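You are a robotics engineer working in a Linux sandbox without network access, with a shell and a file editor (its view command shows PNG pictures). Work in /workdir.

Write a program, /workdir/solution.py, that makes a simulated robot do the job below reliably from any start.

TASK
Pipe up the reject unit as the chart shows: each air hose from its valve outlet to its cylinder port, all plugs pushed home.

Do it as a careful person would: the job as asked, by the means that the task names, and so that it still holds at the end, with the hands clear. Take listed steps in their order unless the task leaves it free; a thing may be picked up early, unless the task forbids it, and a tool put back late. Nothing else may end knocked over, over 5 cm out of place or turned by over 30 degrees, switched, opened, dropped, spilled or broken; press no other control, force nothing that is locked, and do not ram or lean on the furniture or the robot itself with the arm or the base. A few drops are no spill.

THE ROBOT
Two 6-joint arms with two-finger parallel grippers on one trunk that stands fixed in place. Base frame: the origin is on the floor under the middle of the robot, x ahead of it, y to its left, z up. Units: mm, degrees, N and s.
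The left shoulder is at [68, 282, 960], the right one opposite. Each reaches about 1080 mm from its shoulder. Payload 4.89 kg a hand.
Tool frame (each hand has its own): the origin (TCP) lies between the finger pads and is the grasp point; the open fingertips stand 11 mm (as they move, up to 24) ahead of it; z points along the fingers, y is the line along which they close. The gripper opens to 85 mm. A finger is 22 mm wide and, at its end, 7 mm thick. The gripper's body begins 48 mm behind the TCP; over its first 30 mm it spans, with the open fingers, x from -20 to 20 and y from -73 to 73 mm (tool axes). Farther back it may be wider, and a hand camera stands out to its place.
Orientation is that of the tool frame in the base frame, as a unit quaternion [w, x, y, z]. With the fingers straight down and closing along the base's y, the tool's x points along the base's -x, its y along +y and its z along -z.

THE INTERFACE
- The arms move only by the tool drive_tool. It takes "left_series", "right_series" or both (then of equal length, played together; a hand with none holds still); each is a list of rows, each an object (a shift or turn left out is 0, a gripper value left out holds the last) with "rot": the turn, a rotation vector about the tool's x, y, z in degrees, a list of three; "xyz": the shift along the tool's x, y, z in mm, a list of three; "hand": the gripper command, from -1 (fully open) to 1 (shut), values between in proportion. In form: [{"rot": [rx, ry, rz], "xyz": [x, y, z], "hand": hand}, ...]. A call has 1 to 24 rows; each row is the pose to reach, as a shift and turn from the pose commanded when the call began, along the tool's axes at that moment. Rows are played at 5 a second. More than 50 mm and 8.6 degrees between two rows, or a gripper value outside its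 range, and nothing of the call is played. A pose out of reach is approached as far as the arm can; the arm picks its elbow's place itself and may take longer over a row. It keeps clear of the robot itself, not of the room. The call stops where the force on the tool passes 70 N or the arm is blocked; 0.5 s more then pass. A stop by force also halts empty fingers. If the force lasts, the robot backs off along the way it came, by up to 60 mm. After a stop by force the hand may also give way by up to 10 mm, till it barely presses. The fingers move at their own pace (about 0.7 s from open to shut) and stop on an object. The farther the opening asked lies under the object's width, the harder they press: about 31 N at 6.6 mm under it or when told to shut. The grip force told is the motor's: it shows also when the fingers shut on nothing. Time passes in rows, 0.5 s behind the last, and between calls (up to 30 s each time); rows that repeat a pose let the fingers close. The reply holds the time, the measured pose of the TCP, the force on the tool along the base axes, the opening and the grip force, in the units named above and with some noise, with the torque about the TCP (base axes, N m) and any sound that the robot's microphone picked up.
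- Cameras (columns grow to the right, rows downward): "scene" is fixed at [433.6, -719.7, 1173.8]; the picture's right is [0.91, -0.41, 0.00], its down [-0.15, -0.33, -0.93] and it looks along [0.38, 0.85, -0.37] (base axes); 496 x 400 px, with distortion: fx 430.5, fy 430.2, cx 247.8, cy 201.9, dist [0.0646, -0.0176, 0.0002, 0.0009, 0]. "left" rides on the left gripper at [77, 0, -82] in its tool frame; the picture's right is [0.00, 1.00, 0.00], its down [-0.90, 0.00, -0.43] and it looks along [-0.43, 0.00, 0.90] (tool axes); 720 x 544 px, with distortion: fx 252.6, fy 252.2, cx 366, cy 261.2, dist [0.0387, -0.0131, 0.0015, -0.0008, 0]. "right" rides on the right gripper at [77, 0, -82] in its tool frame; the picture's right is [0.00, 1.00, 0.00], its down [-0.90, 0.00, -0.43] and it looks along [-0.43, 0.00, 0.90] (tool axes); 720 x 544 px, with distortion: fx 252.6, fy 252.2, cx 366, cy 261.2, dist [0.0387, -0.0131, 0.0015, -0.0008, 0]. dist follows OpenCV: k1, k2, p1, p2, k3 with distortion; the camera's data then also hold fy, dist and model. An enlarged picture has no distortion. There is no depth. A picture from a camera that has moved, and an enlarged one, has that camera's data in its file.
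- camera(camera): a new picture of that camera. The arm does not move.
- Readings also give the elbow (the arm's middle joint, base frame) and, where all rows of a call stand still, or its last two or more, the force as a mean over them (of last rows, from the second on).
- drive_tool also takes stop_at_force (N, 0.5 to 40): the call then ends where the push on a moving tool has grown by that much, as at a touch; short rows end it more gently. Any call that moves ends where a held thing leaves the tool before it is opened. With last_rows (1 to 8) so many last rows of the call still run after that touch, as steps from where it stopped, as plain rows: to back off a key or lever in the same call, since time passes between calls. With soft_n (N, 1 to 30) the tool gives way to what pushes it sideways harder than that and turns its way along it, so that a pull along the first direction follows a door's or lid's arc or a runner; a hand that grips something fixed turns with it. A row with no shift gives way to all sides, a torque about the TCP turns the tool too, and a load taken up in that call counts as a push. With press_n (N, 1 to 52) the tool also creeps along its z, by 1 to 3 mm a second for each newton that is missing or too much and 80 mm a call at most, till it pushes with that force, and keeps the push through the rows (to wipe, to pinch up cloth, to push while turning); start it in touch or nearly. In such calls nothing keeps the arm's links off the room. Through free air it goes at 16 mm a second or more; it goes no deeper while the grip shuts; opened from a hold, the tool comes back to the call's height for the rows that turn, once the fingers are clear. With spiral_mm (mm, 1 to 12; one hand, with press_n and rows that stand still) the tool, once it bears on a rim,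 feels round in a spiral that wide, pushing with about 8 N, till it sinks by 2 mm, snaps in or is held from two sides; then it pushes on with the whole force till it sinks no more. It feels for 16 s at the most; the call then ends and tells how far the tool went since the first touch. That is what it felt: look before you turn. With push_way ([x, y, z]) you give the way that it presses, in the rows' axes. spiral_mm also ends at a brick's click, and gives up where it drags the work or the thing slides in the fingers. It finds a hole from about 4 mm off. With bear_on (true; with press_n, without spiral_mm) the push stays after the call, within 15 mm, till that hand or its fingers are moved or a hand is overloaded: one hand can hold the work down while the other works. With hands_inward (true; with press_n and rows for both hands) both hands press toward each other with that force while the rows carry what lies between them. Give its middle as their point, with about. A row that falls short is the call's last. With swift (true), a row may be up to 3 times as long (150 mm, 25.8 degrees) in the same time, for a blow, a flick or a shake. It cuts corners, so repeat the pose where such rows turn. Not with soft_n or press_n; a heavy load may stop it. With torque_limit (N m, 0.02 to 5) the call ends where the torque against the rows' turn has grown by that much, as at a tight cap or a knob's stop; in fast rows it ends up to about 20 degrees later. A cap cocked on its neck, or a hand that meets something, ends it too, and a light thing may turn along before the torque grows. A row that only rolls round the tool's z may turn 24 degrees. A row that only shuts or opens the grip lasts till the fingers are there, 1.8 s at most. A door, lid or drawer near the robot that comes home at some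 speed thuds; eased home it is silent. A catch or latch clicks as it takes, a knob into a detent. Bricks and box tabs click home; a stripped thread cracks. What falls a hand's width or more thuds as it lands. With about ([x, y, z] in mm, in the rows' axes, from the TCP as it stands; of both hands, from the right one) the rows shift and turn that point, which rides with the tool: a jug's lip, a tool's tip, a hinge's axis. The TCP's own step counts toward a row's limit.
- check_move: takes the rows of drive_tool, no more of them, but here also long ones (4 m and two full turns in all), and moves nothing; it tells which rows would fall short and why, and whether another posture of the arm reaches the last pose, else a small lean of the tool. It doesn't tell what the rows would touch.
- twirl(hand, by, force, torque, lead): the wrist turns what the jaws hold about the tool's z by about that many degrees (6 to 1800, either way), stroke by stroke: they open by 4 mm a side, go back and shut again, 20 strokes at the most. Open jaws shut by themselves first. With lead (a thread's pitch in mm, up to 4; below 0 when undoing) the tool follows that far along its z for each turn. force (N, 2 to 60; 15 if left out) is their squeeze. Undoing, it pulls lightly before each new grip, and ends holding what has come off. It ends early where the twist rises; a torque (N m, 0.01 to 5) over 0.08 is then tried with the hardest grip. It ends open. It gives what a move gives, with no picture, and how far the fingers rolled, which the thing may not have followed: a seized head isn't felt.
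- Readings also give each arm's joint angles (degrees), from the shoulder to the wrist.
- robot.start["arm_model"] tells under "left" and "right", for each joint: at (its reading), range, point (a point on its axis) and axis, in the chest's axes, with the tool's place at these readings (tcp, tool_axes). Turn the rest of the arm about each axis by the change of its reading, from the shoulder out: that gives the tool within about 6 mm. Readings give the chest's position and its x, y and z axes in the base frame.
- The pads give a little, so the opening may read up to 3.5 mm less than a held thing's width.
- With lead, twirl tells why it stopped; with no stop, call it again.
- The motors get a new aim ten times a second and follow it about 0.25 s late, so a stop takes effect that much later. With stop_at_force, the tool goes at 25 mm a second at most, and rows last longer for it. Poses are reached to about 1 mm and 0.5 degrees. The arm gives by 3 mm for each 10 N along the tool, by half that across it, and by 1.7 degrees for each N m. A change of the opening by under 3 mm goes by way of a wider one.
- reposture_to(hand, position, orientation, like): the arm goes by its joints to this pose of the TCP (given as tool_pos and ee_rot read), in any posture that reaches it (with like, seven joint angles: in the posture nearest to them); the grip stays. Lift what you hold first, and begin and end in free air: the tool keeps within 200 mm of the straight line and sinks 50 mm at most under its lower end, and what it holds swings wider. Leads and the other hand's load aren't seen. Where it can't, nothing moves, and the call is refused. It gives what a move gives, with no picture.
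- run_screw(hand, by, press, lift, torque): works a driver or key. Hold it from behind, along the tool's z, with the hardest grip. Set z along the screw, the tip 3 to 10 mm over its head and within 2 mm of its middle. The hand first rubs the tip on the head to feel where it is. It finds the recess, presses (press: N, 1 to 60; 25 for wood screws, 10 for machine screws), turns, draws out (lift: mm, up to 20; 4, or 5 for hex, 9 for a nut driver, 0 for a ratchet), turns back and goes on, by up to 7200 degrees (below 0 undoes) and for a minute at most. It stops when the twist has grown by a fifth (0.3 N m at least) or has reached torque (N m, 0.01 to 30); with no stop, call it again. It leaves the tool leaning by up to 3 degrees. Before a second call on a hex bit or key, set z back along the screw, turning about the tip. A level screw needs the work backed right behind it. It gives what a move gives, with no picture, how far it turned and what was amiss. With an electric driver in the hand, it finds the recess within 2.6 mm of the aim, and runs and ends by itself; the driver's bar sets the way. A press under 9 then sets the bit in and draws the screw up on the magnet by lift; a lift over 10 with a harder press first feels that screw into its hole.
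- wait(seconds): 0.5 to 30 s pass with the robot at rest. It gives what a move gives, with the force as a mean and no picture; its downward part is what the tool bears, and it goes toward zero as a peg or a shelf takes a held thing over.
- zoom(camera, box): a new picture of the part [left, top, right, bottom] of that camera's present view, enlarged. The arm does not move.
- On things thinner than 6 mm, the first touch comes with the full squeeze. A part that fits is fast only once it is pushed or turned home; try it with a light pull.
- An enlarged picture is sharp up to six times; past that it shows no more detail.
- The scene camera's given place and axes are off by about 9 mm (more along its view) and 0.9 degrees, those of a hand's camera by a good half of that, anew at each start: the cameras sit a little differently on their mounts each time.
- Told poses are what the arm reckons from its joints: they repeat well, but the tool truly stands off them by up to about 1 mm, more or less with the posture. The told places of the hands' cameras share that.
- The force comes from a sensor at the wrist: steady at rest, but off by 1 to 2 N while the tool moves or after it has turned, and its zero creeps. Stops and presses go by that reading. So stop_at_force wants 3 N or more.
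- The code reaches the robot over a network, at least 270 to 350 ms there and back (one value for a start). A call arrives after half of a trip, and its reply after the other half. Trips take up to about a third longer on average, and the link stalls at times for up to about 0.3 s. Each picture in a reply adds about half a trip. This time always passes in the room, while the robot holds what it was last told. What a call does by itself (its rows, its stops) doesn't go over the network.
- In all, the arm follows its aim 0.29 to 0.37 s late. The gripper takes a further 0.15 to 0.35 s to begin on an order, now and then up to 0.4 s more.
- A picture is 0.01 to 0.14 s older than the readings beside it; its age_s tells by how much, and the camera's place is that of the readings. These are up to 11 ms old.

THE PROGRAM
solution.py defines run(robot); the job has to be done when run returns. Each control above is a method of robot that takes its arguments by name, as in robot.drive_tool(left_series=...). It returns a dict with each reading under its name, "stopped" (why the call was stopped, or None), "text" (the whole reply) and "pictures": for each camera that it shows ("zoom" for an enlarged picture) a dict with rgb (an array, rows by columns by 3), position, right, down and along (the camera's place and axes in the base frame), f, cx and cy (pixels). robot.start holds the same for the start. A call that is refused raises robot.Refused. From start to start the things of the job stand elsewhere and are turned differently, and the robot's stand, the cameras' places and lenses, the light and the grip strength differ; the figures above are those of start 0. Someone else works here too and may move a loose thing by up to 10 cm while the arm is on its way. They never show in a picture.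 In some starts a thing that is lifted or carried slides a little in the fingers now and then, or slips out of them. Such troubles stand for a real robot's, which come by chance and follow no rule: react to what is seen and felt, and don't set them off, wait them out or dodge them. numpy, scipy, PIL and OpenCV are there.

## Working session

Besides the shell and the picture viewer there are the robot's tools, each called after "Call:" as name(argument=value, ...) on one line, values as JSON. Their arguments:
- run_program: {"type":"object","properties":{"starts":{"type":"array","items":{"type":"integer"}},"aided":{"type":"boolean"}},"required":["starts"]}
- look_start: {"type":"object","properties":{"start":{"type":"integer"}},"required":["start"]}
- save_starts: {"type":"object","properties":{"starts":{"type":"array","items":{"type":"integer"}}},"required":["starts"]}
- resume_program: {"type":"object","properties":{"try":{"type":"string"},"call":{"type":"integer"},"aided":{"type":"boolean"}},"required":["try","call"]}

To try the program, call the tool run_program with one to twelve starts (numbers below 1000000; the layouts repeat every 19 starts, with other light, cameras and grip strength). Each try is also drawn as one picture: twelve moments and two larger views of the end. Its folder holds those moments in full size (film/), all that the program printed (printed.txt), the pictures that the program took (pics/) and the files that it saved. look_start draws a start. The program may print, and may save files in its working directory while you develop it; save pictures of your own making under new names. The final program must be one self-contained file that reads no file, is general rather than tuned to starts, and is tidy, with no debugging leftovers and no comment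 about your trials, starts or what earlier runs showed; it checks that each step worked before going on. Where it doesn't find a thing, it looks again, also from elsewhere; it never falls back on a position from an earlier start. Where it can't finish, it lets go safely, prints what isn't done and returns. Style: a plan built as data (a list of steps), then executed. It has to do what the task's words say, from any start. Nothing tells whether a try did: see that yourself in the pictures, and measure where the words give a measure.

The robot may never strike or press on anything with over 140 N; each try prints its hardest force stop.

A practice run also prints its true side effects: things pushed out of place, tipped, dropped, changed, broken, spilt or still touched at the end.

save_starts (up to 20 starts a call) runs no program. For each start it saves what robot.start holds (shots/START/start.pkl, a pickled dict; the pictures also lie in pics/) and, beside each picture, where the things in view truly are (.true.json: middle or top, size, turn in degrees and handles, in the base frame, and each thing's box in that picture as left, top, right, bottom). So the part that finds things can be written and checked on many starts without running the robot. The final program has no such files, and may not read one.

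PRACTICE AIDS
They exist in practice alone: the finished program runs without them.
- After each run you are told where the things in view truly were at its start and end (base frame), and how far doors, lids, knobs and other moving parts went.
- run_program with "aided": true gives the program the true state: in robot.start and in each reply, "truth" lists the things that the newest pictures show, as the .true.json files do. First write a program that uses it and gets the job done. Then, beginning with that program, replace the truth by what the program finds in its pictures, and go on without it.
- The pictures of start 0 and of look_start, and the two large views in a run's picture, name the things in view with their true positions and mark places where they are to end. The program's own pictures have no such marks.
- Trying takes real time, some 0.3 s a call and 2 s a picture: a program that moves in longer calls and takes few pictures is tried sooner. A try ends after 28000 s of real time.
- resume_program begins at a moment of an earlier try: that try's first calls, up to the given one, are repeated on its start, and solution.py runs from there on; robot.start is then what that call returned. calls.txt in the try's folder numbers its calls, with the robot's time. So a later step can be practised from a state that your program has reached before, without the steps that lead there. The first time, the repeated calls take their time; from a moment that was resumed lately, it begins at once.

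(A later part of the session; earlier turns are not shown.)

View /workdir/w/a.png

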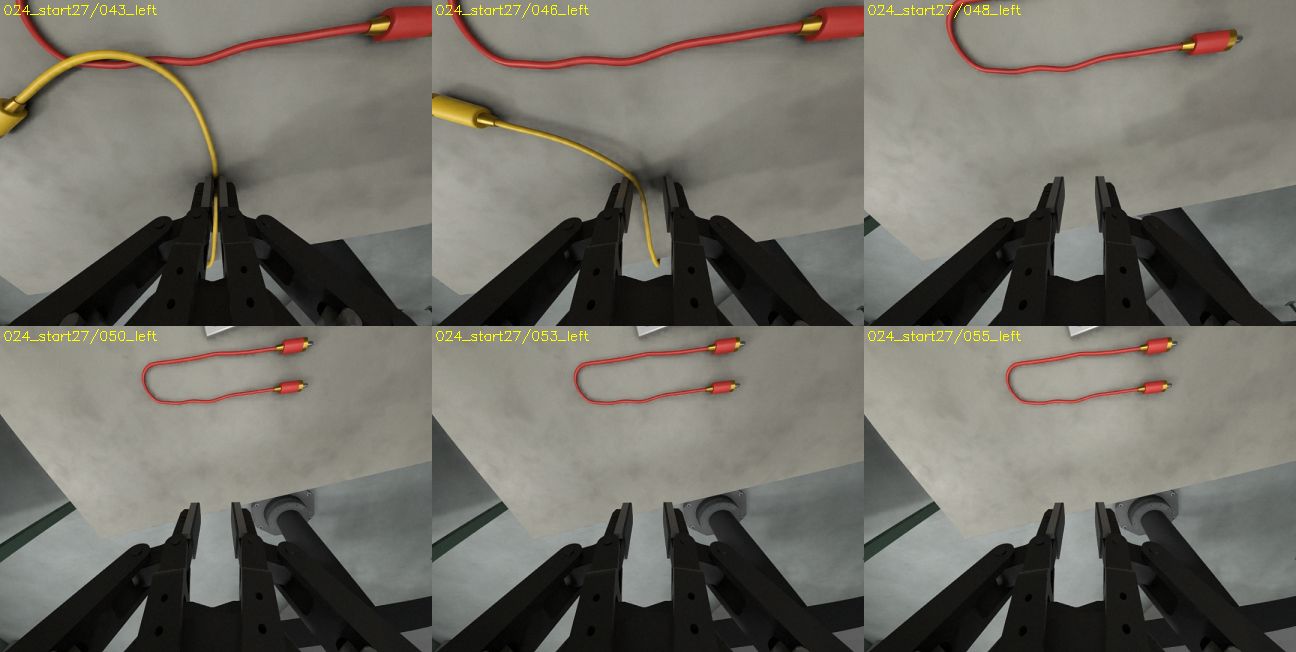

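```bash
cd /workdir && ls src w && wc -l src/* && cat src/a_head.py src/b_motion.py
```

```text
src:
a_head.py
b_motion.py
c_view.py
d_plug.py
e_grip.py
f_job.py
g_plan.py
z_dev.py

w:
a.png
base0.py
build.py
cal.pkl
cam0.py
ed.py
lib.py
m.png
maps.py
mont.py
res.py
sc1.png
sc2.png
src_v1
src_v2
src_v3
sum.py
t1.py
t2.py
t3.py
t4.py
t5.py
t6.py
t7.py
t8.py
x1.py
x2.py
x_stow.py
  121 src/a_head.py
  143 src/b_motion.py
  260 src/c_view.py
  167 src/d_plug.py
   83 src/e_grip.py
  484 src/f_job.py
   47 src/g_plan.py
   44 src/z_dev.py
 1349 total
"""Pipe up the reject unit: every air hose from its valve outlet to its cylinder port.

Lengths are in mm, angles in degrees, places in the robot's base frame.
A hand's pose is [x, y, z, heading, tilt]: the fingers point down, lean by `tilt` towards `heading`
and close across it, with the hand's camera behind them.
A plug's pose is [x, y, z, heading, pitch]: the middle of its barrel and the way its pin points.
"""
import itertools
from contextlib import suppress
from dataclasses import dataclass
from functools import partial
from typing import Callable

import cv2
import numpy as np
from scipy.optimize import least_squares, linear_sum_assignment
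from scipy.spatial import cKDTree
from scipy.spatial.transform import Rotation

SIDES = {"left": 1, "right": -1}
UP = np.array([0.0, 0.0, 1.0])

# The unit, measured from the middle of the row of its port faces.
PORT_PLACES = np.array([240.0, 160.0, 75.0, 25.0, -25.0, -75.0, -160.0, -240.0])
OUTLETS = (2, 3, 4, 5)
CYLINDERS = ((0, 1), (6, 7))
UNIT_HALF_LENGTH = 335.0
PORT_HEIGHT = 48.0
PORT_RADIUS = 10.5
PORT_LENGTH = 12.0
BORE_RADIUS = 3.9

# A plug, measured from the middle of its barrel.
PLUG_RADIUS = 7.0
BARREL = 14.0
PLUG_END = 23.0
HOSE_RADIUS = 2.3
HALF_HOSE = 200.0

# Hues (middle, half width); brass falls in the same band as the yellow hose.
HUES = {"red": (355, 23), "yellow": (48, 30), "green": (125, 45), "blue": (217, 35)}
BRASS = "yellow"

# The hand.
FULL_GAP = 85.0
FINGERTIP = 24.0
FINGER_HALF_WIDTH = 11.0
CAMERA_ON_HAND = np.array([77.0, 0.0, -82.0])
APPROACH_GAPS = (28.0, 20.0)
HAND_TURN = 165.0

# Heights over the bench: of an empty hand under way, and of a plug that is carried.
CLEAR_HEIGHT = 150.0
CARRY_HEIGHT = 80.0

# The bench before the unit: how far to each side it is cleared for the work; at which depths, how far out and with
# which heading the plugs lie in the two lanes beside that; the depths of a connected hose's bend and of the edge.
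WORK_ZONE = 270.0
LANES = (0.0, -115.0)
LANE_ENDS = (520.0, 555.0)
LANE_HEADING = 80.0
BEND_DEPTH = -205.0
BENCH_EDGE = -243.0

# Plugging in: the gap from which a plug is felt into its port, the pushes that are tried in turn (force in N, how
# widely the bore is felt for first), how far a plug may seem to stand out when it is home, and to creep out later.
STAND_OFF = 10.0
PUSHES = ((15.0, 0), (18.0, 0), (20.0, 6), (22.0, 0))
FLUSH = 1.3
CREEP = 0.6

# Where the cameras look from: (x, y, heading, tilt) while the unit is not yet found,
# then (depth, along, height, heading, tilt) before the unit, and (hand, depth, along, height) for the chart.
SEARCH_LOOKS = ((520, 140, 0, 30), (600, 160, 0, 35), (450, 220, 0, 22), (520, 240, 25, 30))
MEASURING_LOOKS = ((-150, 250, 180, -40, 25), (-140, 130, 210, 40, 15), (-180, 140, 150, 0, 42))
BENCH_LOOKS = ((-175, 265, 335, 0, 0), (-150, 135, 280, 0, 0), (-220, 400, 300, 0, 5))
PORT_LOOKS = ((-40, 135, 235, 0, 15), (-55, 95, 255, 0, 15))
CHART_LOOKS = (("left", -60, 0, 400), ("right", -60, 0, 400), ("left", -110, 70, 450), ("right", -110, -70, 450))


class Setback(Exception):
    """A step did not work out; the message says what was seen or felt."""


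class Blocked(Setback):
    """The fingers cannot get round a thing where it lies."""


# ---------------------------------------------------------------- geometry

def wrap(angle):
    return (angle + 180.0) % 360.0 - 180.0


def direction(heading, pitch=0.0):
    h, p = np.radians([heading, pitch])
    return np.array([np.cos(h) * np.cos(p), np.sin(h) * np.cos(p), np.sin(p)])


def heading_of(way):
    return float(np.degrees(np.arctan2(way[1], way[0])))


def turn(rotation_vector):
    return cv2.Rodrigues(np.radians(np.asarray(rotation_vector, float)))[0]


def hand_axes(pose):
    across, along = direction(pose[3] + 90), direction(pose[3], pose[4] - 90)
    return np.column_stack([np.cross(across, along), across, along])


def shifted(pose, shift):
    return np.r_[pose[:3] + shift, pose[3:]]


def pose_for_camera(place, heading, tilt):
    """The hand's pose that puts its camera at `place`."""
    pose = np.r_[place, heading, tilt]
    return shifted(pose, -hand_axes(pose) @ CAMERA_ON_HAND)


# ---------------------------------------------------------------- the robot

class Rig:
    """The robot's two hands and their cameras."""

    def __init__(self, robot):
        self.robot = robot
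        self.reply = robot.start
        self.mishaps = (Setback, robot.Refused)
        self.mounts = {side: np.zeros(6) for side in SIDES}
        self.headings = {side: 0.0 for side in SIDES}
        self.snaps = 0
        self.camera_axes = {side: self.axes(side).T @ camera_axes(robot.start["pictures"][side]) for side in SIDES}

    def read(self, side, name):
        return np.array(self.reply[f"{side}_{name}"], float)

    def axes(self, side):
        return Rotation.from_quat(np.roll(self.read(side, "ee_rot"), -1)).as_matrix()

    def pose(self, side):
        _, across, along = self.axes(side).T
        heading = np.degrees(np.arctan2(-across[0], across[1]))
        heading = self.headings[side] + wrap(heading - self.headings[side])
        tilt = np.degrees(np.arctan2(along @ direction(heading), -along[2]))
        return np.r_[self.read(side, "tool_pos"), heading, tilt]

    def drive(self, series, **options):
        """One call of drive_tool with rows by side; tells why it stopped, if it did."""
        self.reply = self.robot.drive_tool(**{f"{s}_series": rows for s, rows in series.items()}, **options)
        self.headings = {side: self.pose(side)[3] for side in SIDES}
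        self.snaps += "snap" in str(self.reply.get("heard"))
        return self.reply["stopped"]

    def move(self, routes, gaps=None, pace=45.0, **options):
        """Lead hands through their lists of poses at `pace` mm a row; tells why it stopped, if it did.

        Each call starts and ends gently, so that what hangs from a hand is not set swinging.
        """
        tracks = {}
        for side, route in routes.items():
            poses = np.array([self.pose(side), *route])
            legs = np.diff(poses, axis=0)
            cost = np.maximum(np.linalg.norm(legs[:, :3], axis=1) / pace, np.linalg.norm(legs[:, 3:], axis=1) / 7.2)
            tracks[side] = poses, np.r_[0, np.cumsum(cost + 1e-6)]
        length = max(clock[-1] for _, clock in tracks.values())
        calls = int(np.ceil(length / 20))
        rows = int(np.ceil(length / calls))
        speeds = np.convolve(np.ones(rows), np.ones(min(1 + rows // 3, 5)))
        for call in range(calls):
            series = {}
            for side, (poses, clock) in tracks.items():
                origin, axes = self.read(side, "tool_pos"), self.axes(side)
                series[side] = []
                for share in (call + np.cumsum(speeds) / speeds.sum()) / calls:
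                    aim = np.array([np.interp(share * clock[-1], clock, column) for column in poses.T])
                    row = {"xyz": ((aim[:3] - origin) @ axes).tolist(),
                           "rot": Rotation.from_matrix(axes.T @ hand_axes(aim)).as_rotvec(degrees=True).tolist()}
                    if gaps and side in gaps:
                        row["hand"] = 1 - 2 * gaps[side] / FULL_GAP
                    series[side].append(row)
            stopped = self.drive(series, **options)
            if stopped:
                return stopped
        return None

    def travel(self, routes, gaps=None, pace=45.0):
        """A move through free air, which has to arrive."""
        stopped = self.move(routes, gaps, pace)
        if stopped:
            raise Setback(f"a move was cut short: {stopped}")
        for side, route in routes.items():
            miss = self.pose(side) - route[-1]
            if np.linalg.norm(miss[:3]) > 4 or np.abs(miss[3:]).max() > 3:
                raise Setback(f"the {side} hand did not get to its place")

    def feel(self, side, shift, force=4.0):
        """Move slowly until the hand touches something; tells whether it did."""
        return bool(self.move({side: [shifted(self.pose(side), shift)]}, pace=2.0, stop_at_force=force))

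    def press(self, side, way, force, **options):
        """Push along a way with a force; tells whether the hand has come up against something firm."""
        rows = [{"xyz": [0, 0, 0]}] * 16
        self.drive({side: rows}, press_n=force, push_way=(way @ self.axes(side)).tolist(), **options)
        return -self.read(side, "force") @ way > force - 3

    def set_gap(self, side, gap):
        """Open or shut the fingers; gives the gap at which they came to rest."""
        self.drive({side: [{"hand": 1 - 2 * gap / FULL_GAP}]})
        return float(self.read(side, "finger_gap"))

    def look(self, side):
        return View(self.robot.camera(camera=side)["pictures"][side], side, self.mounts[side])

    def look_at(self, side, point, radius):
        """An enlarged view of what lies within `radius` of a point."""
        whole, axes = self.robot.start["pictures"][side], self.axes(side)
        place = self.read(side, "tool_pos") + axes @ CAMERA_ON_HAND
        local = (point - place) @ axes @ self.camera_axes[side]
        size = np.array(np.shape(whole["rgb"])[1::-1])
        half = size / 2 * np.clip(2 * whole["f"] * radius / local[2] / size[1], 1 / 6, 0.9)
        middle = np.clip(whole["f"] * local[:2] / local[2] + (whole["cx"], whole["cy"]), half, size - half)
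        return self.enlarge(side, middle - half, middle + half)

    def enlarge(self, side, first, last):
        reply = self.robot.zoom(camera=side, box=[int(edge) for edge in (*first, *last)])
        return View(reply["pictures"]["zoom"], side, self.mounts[side])

    def reaches(self, side, pose):
        """Whether the arm, in the posture it started in, gets to a pose with some travel left in each joint."""
        model = self.robot.start["arm_model"][side]
        limits = np.array(model["range"], float)
        joints = limits[:, 1] > limits[:, 0]
        at, points, axes = (np.array(model[key], float)[joints] for key in ("at", "point", "axis"))
        chest = np.array(self.robot.start["chest axes"], float)
        place, facing = chest @ (pose[:3] - self.robot.start["chest position"]), chest @ hand_axes(pose)
        change = np.zeros(len(at))
        change[-1] = pose[3] * np.sign(axes[-1, 2])
        for _ in range(25):
            rotation, shift, hinges = np.eye(3), np.zeros(3), []
            for point, axis, angle in zip(points, axes, change):
                hinges.append((rotation @ point + shift, rotation @ axis))
                rotation = rotation @ turn(axis * angle)
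                shift = hinges[-1][0] - rotation @ point
            tcp, (pivots, ways) = rotation @ model["tcp"] + shift, np.swapaxes(hinges, 0, 1)
            twist = cv2.Rodrigues(facing @ np.array(model["tool_axes"]) @ rotation.T)[0].ravel()
            error = np.r_[(place - tcp) / 500, twist]
            if np.linalg.norm(error) < 2e-3:
                spare = np.array([10, 10, 18, 10, 10, 4])
                return bool(np.all(np.abs(at + change - limits[joints].mean(axis=1))
                                   < np.ptp(limits[joints], axis=1) / 2 - spare))
            jacobian = np.hstack([np.cross(ways, tcp - pivots) / 500, ways]).T
            step = np.linalg.solve(jacobian.T @ jacobian + 1e-3 * np.eye(len(at)), jacobian.T @ error)
            change += np.degrees(step) * min(1.0, 0.4 / np.abs(step).max())
        return False


    def within_reach(self, side, pose):
        """The pose, drawn back towards the robot and turned back as far as is needed for the arm to get there."""
        easings = sorted(itertools.product(range(0, 100, 12), range(0, 40, 8)), key=sum)
        eased = (pose - (back, 0, 0, np.sign(pose[3]) * unturn, 0) for back, unturn in easings)
        return next((near for near in eased if self.reaches(side, near)), pose)
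```

```bash
cd /workdir && cat src/f_job.py
```

```text
# ---------------------------------------------------------------- the job

def hose_order(chart):
    """The hoses' colours, those to the inner cylinder ports first, so that no port is shut in."""
    return sorted(chart, key=lambda colour: (abs(PORT_PLACES[chart[colour][1]]), chart[colour][1]))


class Job:
    """What is known of the bench, and the actions that the plan's steps call.

    `visited` are the ports that a plug was brought to. For those with their plug in them, `seated` tells how far
    it was last seen to stand out, and `pushed_to` how far it did right after its push.
    """

    def __init__(self, robot):
        self.rig = Rig(robot)
        self.unit = None
        self.measured = False
        self.chart = {}
        self.map = None
        self.room_made = False
        self.held = None
        self.visited = set()
        self.seated = {}
        self.pushed_to = {}
        self.bench_felt = {side: [] for side in SIDES}

    # ---- getting about

    def bench(self, side):
        """The bench's height as this hand reckons it."""
        return float(np.median([self.unit.bench, *self.bench_felt[side], *self.bench_felt[side]]))

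    def parked(self, side):
        return np.r_[self.unit.point(-230, 480 * SIDES[side], 320), self.unit.heading, 0.0]

    def route_over(self, side, pose):
        """A way to a pose that keeps over the unit and the hoses."""
        here, clear = self.rig.pose(side), self.unit.bench + CLEAR_HEIGHT
        return [shifted(end, UP * (clear - end[2])) for end in (here, pose) if end[2] < clear] + [pose]

    def go(self, side, pose, gap):
        """Take one empty hand to a pose and the other out of its way."""
        other = next(name for name in SIDES if name != side)
        self.rig.travel({side: self.route_over(side, pose), other: self.route_over(other, self.parked(other))},
                        {side: gap})

    def place_cameras(self, depth, along, height, heading, tilt):
        """Put the left camera at this place before the unit and the right one at its mirror image."""
        self.rig.travel({side: self.route_over(side, pose_for_camera(self.unit.point(depth, along * sign, height),
                                                                     self.unit.heading + heading * sign, tilt))
                         for side, sign in SIDES.items()}, dict.fromkeys(SIDES, FULL_GAP))

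    def clear_hands(self, attempt):
        self.rig.travel({side: self.route_over(side, shifted(self.parked(side), 20 * attempt * UP)) for side in SIDES})

    def hands_are_clear(self):
        return all(np.linalg.norm((self.rig.pose(side) - self.parked(side))[:2]) < 10 for side in SIDES)

    # ---- looking

    def locate_unit(self, attempt):
        """Find the row of ports from afar, then measure it and the cameras' mounts from close by."""
        rig = self.rig
        ahead, aside, heading, tilt = SEARCH_LOOKS[attempt % len(SEARCH_LOOKS)]
        height = rig.robot.start["chest position"][2] + 130
        rig.travel({side: [pose_for_camera([ahead, aside * sign, height], heading * sign, tilt)]
                    for side, sign in SIDES.items()}, dict.fromkeys(SIDES, FULL_GAP))
        views = [rig.enlarge(side, (110, 0), (610, 378)) for side in SIDES]
        self.unit = find_unit(views)
        if self.unit is None:
            raise Setback("the row of ports is not in sight")
        for look in MEASURING_LOOKS:
            self.place_cameras(*look)
            views += [rig.look(side) for side in SIDES]
        unit, mounts, bores = calibrate(views, self.unit)
        note("unit", unit.origin, unit.heading, mounts, bores)  #DEV
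        if min(bores.values()) < 10:
            raise Setback("too few of the ports' bores were seen")
        self.unit, rig.mounts, self.measured = unit, mounts, True

    def study_chart(self, attempt):
        """Read the labels on the unit, then the chart behind it."""
        rig, unit = self.rig, self.unit
        if not self.measured:
            raise Setback("the unit's place is not known")
        self.place_cameras(-220, 135, 170 + 25 * attempt, 0, 50)
        labels = read_labels({side: rig.look_at(side, unit.point(15, 135 * sign, 60), 115)
                              for side, sign in SIDES.items()}, unit)
        side, depth, along, height = CHART_LOOKS[attempt % len(CHART_LOOKS)]
        self.go(side, pose_for_camera(unit.point(depth, along, height), unit.heading, 42), FULL_GAP)
        whole = rig.look(side)
        ends = np.vstack([ends for _, ends in chart_bars(whole, unit)])
        margin = np.ptp(ends, axis=0) * (0.95, 0.4)
        first, last = (np.clip(corner, 0, whole.size) for corner in (ends.min(0) - margin, ends.max(0) + margin))
        self.chart = read_chart(rig.enlarge(side, first, last), unit, labels)
        note("chart", self.chart)  #DEV

    def map_bench(self, look):
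        self.place_cameras(*look)
        self.map = BenchMap([self.rig.look(side) for side in SIDES], self.unit, self.seated)
        return self.map

    def find_plugs(self, colour, attempt):
        """A hose's loose plugs, looked for from elsewhere while none shows."""
        for look in np.roll(BENCH_LOOKS, -(attempt // 2), axis=0):
            plugs = self.map_bench(look).plugs(colour)
            note("survey", colour, [np.r_[self.unit.local(p[:3])[:2], p[3]].round(0) for p in plugs], truth(colour, self.unit))  #DEV
            if plugs:
                return plugs[:2]
        return []

    def look_down(self, grip, radius):
        """Bring the grip's hand over its target, and map what lies there."""
        self.go(grip.side, pose_above(self.unit, grip.target, grip.pose[3]), grip.gap)
        return BenchMap([self.rig.look_at(grip.side, grip.target[:3], radius)], self.unit, self.seated)

    # ---- picking up

    def grips(self, seen, target, part, sides=tuple(SIDES)):
        """The grips on a plug or a piece of hose in the map `seen` that touch nothing else."""
        clutter, found = seen.clutter(target, part.outline), []
        rooms = {gap: room_from_clutter(clutter, target, gap) for gap in APPROACH_GAPS}
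        for side, (rank, tilt) in itertools.product(sides, enumerate(part.tilts)):
            for heading in hand_headings(target[3]):
                pose = pose_on_bench(target[:3] - direction(heading), self.bench(side), heading, tilt)
                options = [(rooms[gap] + min(room, 12) / 2 + 0.6 * gap, gap) for gap in APPROACH_GAPS
                           if rooms[gap] > -1 and (room := room_from_unit(self.unit, self.seated, pose, gap)) > 2]
                on_the_way = (pose, shifted(pose, 130 * UP), pose_above(self.unit, target, heading))
                if options and all(self.rig.reaches(side, place) for place in on_the_way):
                    merit, gap = max(options)
                    own_half = SIDES[side] * (target[1] - 100 * direction(heading)[1])
                    found.append(Grip(side, pose, target, gap, merit - 1.5 * rank + np.clip(own_half, -100, 100) / 30))
                    break
        return found

    def before_port(self, grip, port, distance=STAND_OFF):
        """The hand's pose with the held plug's pin this far in front of a port."""
        return grip.pose_for(self.unit.ports[port] - (PLUG_END + distance) * self.unit.inward, self.unit.heading)

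    def serves(self, grip, port):
        """Whether a plug in this grip can be pushed into a port."""
        pose = pose_on_bench(self.unit.ports[port], self.unit.origin[2], self.unit.heading, grip.pose[4])
        return SIDES[grip.side] * PORT_PLACES[port] > -200 and self.rig.reaches(grip.side, pose)

    def best_grip(self, seen, plugs, port, sides=tuple(SIDES)):
        """The best grip on the first of these plugs that lies free, preferring one that can go on to the port."""
        for plug in plugs:
            if grips := self.grips(seen, plug, PLUG, sides):
                return max(grips, key=lambda grip: grip.merit + 30 * self.serves(grip, port))
        raise Blocked("no plug of it is seen lying free")

    def pick_plug(self, colour, plugs, port):
        """Choose one of these plugs, look at it from close by and take it."""
        rough = self.best_grip(self.map, plugs, port)
        rig, side = self.rig, rough.side
        close = self.look_down(rough, 75)
        plugs = [plug for plug in close.plugs(colour) if np.linalg.norm(plug[:2] - rough.target[:2]) < 22]
        if not plugs:
            raise Setback("the plug is no longer where it was seen")
        grip = self.best_grip(close, plugs, port, [side])
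        rig.travel({side: self.route_over(side, shifted(grip.pose, 45 * UP))}, {side: grip.gap})
        near = rig.look_at(side, grip.target[:3], 45)
        plug, _, _ = fit_plug([*close.views, near], colour, grip.target, np.array([5, 5, 5, 10, 5]), close.fixtures)
        _, fill, _ = fit_plug([near], colour, plug, np.full(5, 1e-3), close.fixtures)
        note("pick", side, "tilt", grip.pose[4], "gap", grip.gap, "merit", round(grip.merit, 1), "fill", round(fill, 2), "top", versus(colour, grip.target), "both", versus(colour, plug))  #DEV
        if fill < 0.7 or np.linalg.norm(plug[:2] - grip.target[:2]) > 4:
            raise Setback("the plug moved while the hand came down")
        raised = plug[2] - self.unit.bench - PLUG_RADIUS
        self.close_on(grip, PLUG, raised if raised > 3.5 else 0.0)

    def first_grip(self, seen, stretches, sides):
        """The best grip on the first of these pieces of hose that lies free."""
        for stretch in stretches:
            if grips := self.grips(seen, stretch, HOSE, sides):
                return max(grips, key=lambda grip: grip.merit)
        raise Blocked("no piece of the hose is seen lying free")

    def pick_hose(self, colour, cost, sides=tuple(SIDES)):
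        """Take a hose by the free piece of it that has the least cost."""
        rough = self.first_grip(self.map, sorted(self.map.stretches(colour), key=cost), sides)
        close = self.look_down(rough, 110)
        near = [stretch for stretch in close.stretches(colour) if np.linalg.norm(stretch[:2] - rough.target[:2]) < 75]
        grip = self.first_grip(close, sorted(near, key=cost), [rough.side])
        note("hose", colour, grip.side, self.unit.local(grip.target[:3])[:2], grip.pose[3:], grip.gap, round(grip.merit))  #DEV
        self.rig.travel({grip.side: self.route_over(grip.side, shifted(grip.pose, 45 * UP))}, {grip.side: grip.gap})
        self.close_on(grip, HOSE, 0.0)

    def close_on(self, grip, part, raised):
        """Lower the fingers round a thing that lies `raised` over the bench and shut them on it."""
        rig, side = self.rig, grip.side
        rig.travel({side: [shifted(grip.pose, (raised + 16) * UP)]}, pace=15)
        touched = rig.feel(side, -(16 if raised else 20) * UP)
        early = rig.pose(side)[2] - grip.pose[2] - raised
        if early > 3.2:
            raise Blocked(f"the fingers came down on something {early:.0f} mm too soon")
        if touched and not raised:
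            self.bench_felt[side].append(self.bench(side) + early)
        if touched:
            rig.move({side: [shifted(grip.pose, (raised + early + 0.8) * UP)]})
        gap = rig.set_gap(side, 0)
        note("touch", touched, round(early, 1), "raised", round(raised, 1), "gap", gap, rig.read(side, "grip_force"))  #DEV
        if not part.widths[0] < gap < part.widths[1]:
            rig.set_gap(side, grip.gap)
            raise Setback(f"the fingers shut to {gap:.1f} mm")
        grip.pose = rig.pose(side)
        across = direction(grip.pose[3] + 90)
        place = grip.target[:3] - across * ((grip.target[:3] - grip.pose[:3]) @ across)
        grip.target = np.r_[place[:2], self.bench(side) + raised + PLUG_RADIUS, grip.pose[3], 0.0]
        self.held = grip

    def release(self):
        """Open the fingers and draw them up and away."""
        side, self.held = self.held.side, None
        self.rig.set_gap(side, 26)
        pose = self.rig.pose(side)
        self.rig.travel({side: [shifted(pose, -45 * hand_axes(pose)[:, 2])]}, pace=20)

    # ---- carrying

    def carry_to_port(self, port):
        """Take the held plug in an arch over the hoses and down before a port; the rest of its hose trails."""
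        unit, grip = self.unit, self.held
        (depth, start, _), end = unit.local(grip.target[:3]), PORT_PLACES[port]
        top = CARRY_HEIGHT + 0.25 * abs(end - start)
        arch = ((np.clip(depth, -130, -60), 0.3, top), (-70, 0.6, top), (-50, 1.0, CARRY_HEIGHT))
        route = [grip.pose_for(unit.point(back, start + share * (end - start), height), grip.pose[3] * (1 - share))
                 for back, share, height in arch]
        self.rig.travel({grip.side: [shifted(grip.pose, 60 * UP), *route, self.before_port(grip, port)]}, pace=20)

    def way_down(self, place, heading, length, hand_heading):
        """The hand's poses that lay a plug, hanging `length` from the fingers, at a place without dragging it."""
        way, hang = length * direction(heading), min(length, HALF_HOSE + 30)
        arc = ((-0.15, 1.1), (0.45, 0.55), (0.8, 0))
        points = [place + 0.2 * hang * direction(heading) + (hang + CARRY_HEIGHT) * UP,
                  *(place - back * way + (up * hang + 16) * UP for back, up in arc)]
        return [self.held.pose_for(point, hand_heading, upright=length > 150) for point in points]

    def lay_down(self, lift_over, way_down):
        """Lift the held thing till it hangs over a place, take it down the given way and let go."""
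        rig, side = self.rig, self.held.side
        here, (depth, along, _) = rig.pose(side), self.unit.local(lift_over)
        rise = np.r_[self.unit.point(np.clip(depth, -130, -90), along, 0)[:2], way_down[0][2]] - here[:3]
        way_up = [shifted(here, 25 * UP), shifted(here, rise * (0.3, 0.3, 0.6)), shifted(here, rise)]
        route = [rig.within_reach(side, pose) for pose in (*way_up, *way_down)]
        note("route", np.array([a[0] - b[0] for a, b in zip(route, (*way_up, *way_down))]))  #DEV
        rig.travel({side: route}, pace=22)
        rig.feel(side, -15 * UP)
        self.release()

    def anchors(self, colour):
        """Where along the row of ports a hose is connected."""
        return [PORT_PLACES[port] for port in self.chart[colour] if port in self.seated]

    def other_hoses(self, colour):
        return np.vstack([self.map.hose(name) for name in HUES if name != colour])

    def lay_ready(self, colour, port, plugs, length=0.0):
        """Lay the plug that is held, or hangs `length` from the fingers, on a clear place near its port."""
        grip, unit, anchors = self.held, self.unit, self.anchors(colour)
        taken = [unit.point(depth, PORT_PLACES[end], PLUG_RADIUS) for end in self.seated for depth in (-30, -60, -90)]
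        obstacles = cKDTree(np.vstack([self.other_hoses(colour), *taken, *(plug[:3] for plug in plugs), unit.origin]))
        goal = PORT_PLACES[port] if anchors else unit.local(grip.target[:3])[1] / 2
        options = []
        for depth, along in itertools.product((-60, -85, -110, -135), range(-330, 331, 15)):
            if all(110 < np.hypot(depth, along - anchor) < 270 for anchor in anchors):
                place = unit.point(depth, along, PLUG_RADIUS)
                heading = heading_of((depth - BEND_DEPTH, along - anchors[0])) if anchors else unit.heading
                merit = min(obstacles.query(place)[0], 60) - abs(along - goal) / 6 - abs(depth + 85) / 10
                options.append((merit, place, heading))
        for _, place, heading in sorted(options, key=lambda option: -option[0]):
            way_down = self.way_down(place, heading, length, heading)
            if (all(self.rig.reaches(grip.side, pose) for pose in way_down)
                    and room_from_unit(unit, self.seated, way_down[-1], max(APPROACH_GAPS)) > 6):
                note("lay", unit.local(place), heading, length)  #DEV
                return self.lay_down(grip.target[:3], way_down)
        raise Setback("there is no clear place for the plug")

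    # ---- making room

    def free_lane(self, colour, sign):
        """Where a hose's plugs are to wait on one side: in its own lane, unless other hoses lie there."""
        own, others = LANES[hose_order(self.chart).index(colour) // len(SIDES)], self.other_hoses(colour)
        options = []
        for lane, end in itertools.product(LANES, LANE_ENDS):
            plug = np.r_[self.unit.point(lane, sign * end, PLUG_RADIUS), self.unit.heading + sign * LANE_HEADING, 0.0]
            ahead, aside, _ = ((others - plug[:3]) @ plug_axes(plug)).T
            in_the_way = np.sum((ahead > -HALF_HOSE) & (np.abs(aside) < 45))
            options.append((in_the_way + 5 * abs(lane - own) + end, plug))
        return min(options, key=lambda option: option[0])[1]

    def stow(self, colour, plugs):
        """Lift a loose hose by its middle and lay it in a lane beside the unit, its plugs pointing outward."""
        hose = self.map.hose(colour)
        if not len(hose):
            raise Setback(f"the {colour} hose is not in sight")
        depth, along, _ = self.unit.local(hose.mean(axis=0))
        side = "left" if along > 0 else "right"
        lane = self.free_lane(colour, SIDES[side])
        ends = np.array([plug[:3] for plug in plugs] or [self.unit.point(depth, 0, PLUG_RADIUS)])

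        def short_leg(stretch):
            return np.linalg.norm(ends - stretch[:3], axis=1).min()

        self.pick_hose(colour, lambda stretch: abs(stretch[3]) / 8 - short_leg(stretch), [side])
        target = self.held.target
        long_leg = HALF_HOSE + (max(abs(short_leg(target) - HALF_HOSE) - 15, 0) if plugs else 0)
        across = np.copysign(90, wrap(target[3] - heading_of(ends.mean(axis=0) - target[:3])))
        hand_heading = np.clip(lane[3] + across, -HAND_TURN, HAND_TURN)
        note("stow", colour, round(depth), round(along), self.unit.local(lane[:3])[:2], round(hand_heading), round(long_leg))  #DEV
        self.lay_down(ends.mean(axis=0), self.way_down(lane[:3], lane[3], long_leg, hand_heading))

    def make_room(self, attempt):
        """Stow the loose hoses that lie before the ports, the outermost first."""
        for _ in range(2 * len(self.chart)):
            self.map_bench(BENCH_LOOKS[attempt // 3 % len(BENCH_LOOKS)])
            note("room", [truth(c, self.unit) for c in HUES])  #DEV
            spans = {colour: np.abs(self.unit.local(self.map.hose(colour))[:, 1]) for colour in self.chart}
            waiting = sorted((colour for colour, span in spans.items() if np.sum(span < WORK_ZONE) > 40),
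                             key=lambda colour: -spans[colour].mean())
            if not waiting:
                self.room_made = True
                return
            colour = waiting[attempt // 2 % len(waiting)]
            self.stow(colour, self.map.plugs(colour)[:2])
        raise Setback("a hose still lies before the ports")

    def free_plug(self, colour, port, plugs):
        """Bring the first of these plugs into the open by the hose behind it."""
        def cost(stretch):
            to_plug, along = plugs[0][:3] - stretch[:3], self.unit.local(stretch[:3])[1]
            risky = (any(abs(along - PORT_PLACES[end]) < 22 for end in self.seated)
                     or not self.map.lies_flat(colour, stretch[:3]))
            return (np.linalg.norm(to_plug - 55 * direction(plugs[0][3]))
                    + 2 * abs(wrap(heading_of(to_plug) - stretch[3])) + 150 * risky)

        self.pick_hose(colour, cost)
        self.lay_ready(colour, port, plugs, min(np.linalg.norm(plugs[0][:3] - self.held.target[:3]), 140))

    def haul_in(self, colour, port):
        """Bring up a plug that is hidden or hangs over the edge, by swinging its hose over its connected end."""
        unit, (anchor,) = self.unit, self.anchors(colour)
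        root = unit.point(-BARREL - PLUG_END, anchor, PORT_HEIGHT)

        def cost(stretch):
            risky = unit.local(stretch[:3])[0] < BENCH_EDGE + 15 or not self.map.lies_flat(colour, stretch[:3])
            return abs(stretch[3]) / 8 - np.linalg.norm(stretch[:3] - root) + 150 * risky

        self.pick_hose(colour, cost)
        grip, sign = self.held, np.sign(PORT_PLACES[port] - anchor)
        radius = np.linalg.norm(grip.target[:3] - root)
        top = root + radius * (0.85 * UP - 0.2 * unit.inward)
        end = unit.point(-100, anchor + sign * 0.7 * radius, PLUG_RADIUS + 16)
        self.lay_down(top, [grip.pose_for(place, unit.heading) for place in (top, end)])

    # ---- plugging in

    def leading(self, plugs):
        """Of a stowed hose's two plugs, the one behind which the other will trail; none if it lies otherwise."""
        for first, second in itertools.permutations(plugs, 2):
            along = self.unit.local(second[:3])[1]
            forward = np.sign(along) * (direction(first[3] + 90) + direction(second[3] + 90))
            if abs(along) > WORK_ZONE - 30 and np.sign(along) * second[3] > 10 and (second - first)[:3] @ forward > 0:
                return [first]
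        return []

    def fetch_plug(self, colour, port, attempt):
        """Get a plug of this hose into a hand that can take it to the port, laying it otherwise if need be."""
        loose = not self.anchors(colour)
        for shifts in range(4):
            plugs = self.find_plugs(colour, attempt)
            if loose and not shifts and not self.leading(plugs):
                self.stow(colour, plugs)
                continue
            try:
                self.pick_plug(colour, self.leading(plugs) + plugs, port)
            except Blocked as blocked:  #DEV
                note("blocked", blocked)  #DEV
            #FINAL except Blocked:
                if loose and (shifts < 2 or not plugs):
                    self.stow(colour, plugs)
                elif plugs:
                    self.free_plug(colour, port, plugs)
                else:
                    self.haul_in(colour, port)
                continue
            if self.serves(self.held, port):
                return
            self.lay_ready(colour, port, plugs)
        raise Setback("no plug of it could be gripped")

    def press_in(self, force):
        """Push the held plug towards the unit; tells whether it is still held and has come to a stop."""
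        firm = self.rig.press(self.held.side, self.unit.inward, force)
        note("press", self.rig.read(self.held.side, "force"), self.rig.pose(self.held.side)[:3], firm, self.rig.snaps)  #DEV
        return firm and self.rig.read(self.held.side, "finger_gap") > PLUG.widths[0]

    def ease_off(self):
        side = self.held.side
        self.rig.drive({side: [{"xyz": (-4 * self.unit.inward @ self.rig.axes(side)).tolist()}]})

    def push_home(self, port):
        """Feel the held plug into a port, and push until it has snapped in and goes no farther."""
        rig, side, inward = self.rig, self.held.side, self.unit.inward
        if rig.read(side, "finger_gap") < PLUG.widths[0]:
            raise Setback("the plug is no longer between the fingers")
        snaps = rig.snaps
        self.visited.add(port)
        snap("port", self, port)  #DEV
        rig.feel(side, (STAND_OFF + 16) * inward)
        note("felt", rig.pose(side)[:3] - self.before_port(self.held, port, -9)[:3])  #DEV
        for force, feel_round in PUSHES:
            if feel_round and rig.snaps == snaps:
                self.ease_off()
                rig.press(side, inward, force, spiral_mm=feel_round)
                note("spiral", rig.pose(side)[:3] - self.before_port(self.held, port, -9)[:3], rig.reply["stopped"])  #DEV
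            if self.press_in(force) and rig.snaps > snaps:
                break
        if rig.snaps == snaps:
            rig.travel({side: [shifted(rig.pose(side), -(STAND_OFF + 18) * inward)]}, pace=5)
            raise Setback("the plug did not snap into its port")

    def press_again(self, port):
        """Take hold of a plug that already sits in its port, and push it home."""
        side, plug = "left" if PORT_PLACES[port] > 0 else "right", seated_plug(self.unit, port)
        plug = shifted(plug, -(self.seated[port] + 1) * self.unit.inward)
        grip = Grip(side, pose_on_bench(plug, self.bench(side), plug[3], PLUG.tilts[0]), plug, max(APPROACH_GAPS), 0.0)
        self.go(side, shifted(grip.pose, 80 * UP), grip.gap)
        self.close_on(grip, PLUG, PORT_HEIGHT - PLUG_RADIUS)
        if not any(self.press_in(force) for force, _ in PUSHES):
            raise Setback("the plug did not come to a stop in its port")

    def inspect(self):
        """See which of the ports that were worked on have their plug in them, and how far each stands out."""
        due = {port: colour for colour, ports in self.chart.items() for port in ports if port in self.visited}
        found = {}
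        for look in PORT_LOOKS:
            if len(found) < len(due):
                self.place_cameras(*look)
            for side, sign in SIDES.items():
                if ports := [port for port in due if PORT_PLACES[port] * sign > 0 and port not in found]:
                    view = self.rig.look_at(side, self.unit.point(-20, 135 * sign, PORT_HEIGHT), 105)
                    seen = BenchMap([view], self.unit, ())
                    found |= {port: out for port in ports if (out := seen.shortfall(due[port], port)) is not None}
        note("shortfalls", {p: found.get(p) and round(found[p], 1) for p in sorted(due)})  #DEV
        self.seated = found

    def is_home(self, port):
        """Whether a port's plug was pushed to its stop, and was last seen flush and no farther out than then."""
        return self.seated.get(port, np.inf) < min(self.pushed_to.get(port, -np.inf) + CREEP, FLUSH)

    def plug_in(self, colour, port, attempt):
        """Push a plug of this hose home in this port, then look at it and at all those before it."""
        if attempt:
            self.inspect()
        if port not in self.seated:
            self.fetch_plug(colour, port, attempt)
            self.carry_to_port(port)
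            self.push_home(port)
        elif not self.is_home(port):
            self.press_again(port)
        else:
            return
        self.ease_off()
        self.release()
        self.inspect()
        self.pushed_to[port] = self.seated.get(port, -np.inf)
        if not self.is_home(port):
            raise Setback("the plug is not seen flush in its port")

    def let_go(self):
        """After a setback: lay what is still held on the bench, unless it is in a port, and open the fingers."""
        if not self.held:
            return
        pose, gap = self.rig.pose(self.held.side), self.rig.read(self.held.side, "finger_gap")
        depth, along, height = self.unit.local(pose[:3])
        if gap > HOSE.widths[0] and (depth < -42 or height > CARRY_HEIGHT):
            place = self.unit.point(-95, along, PLUG_RADIUS)
            with suppress(*self.rig.mishaps):
                self.lay_down(place, self.way_down(place, pose[3], 0.0, pose[3]))
        if self.held:
            with suppress(*self.rig.mishaps):
                self.release()
```

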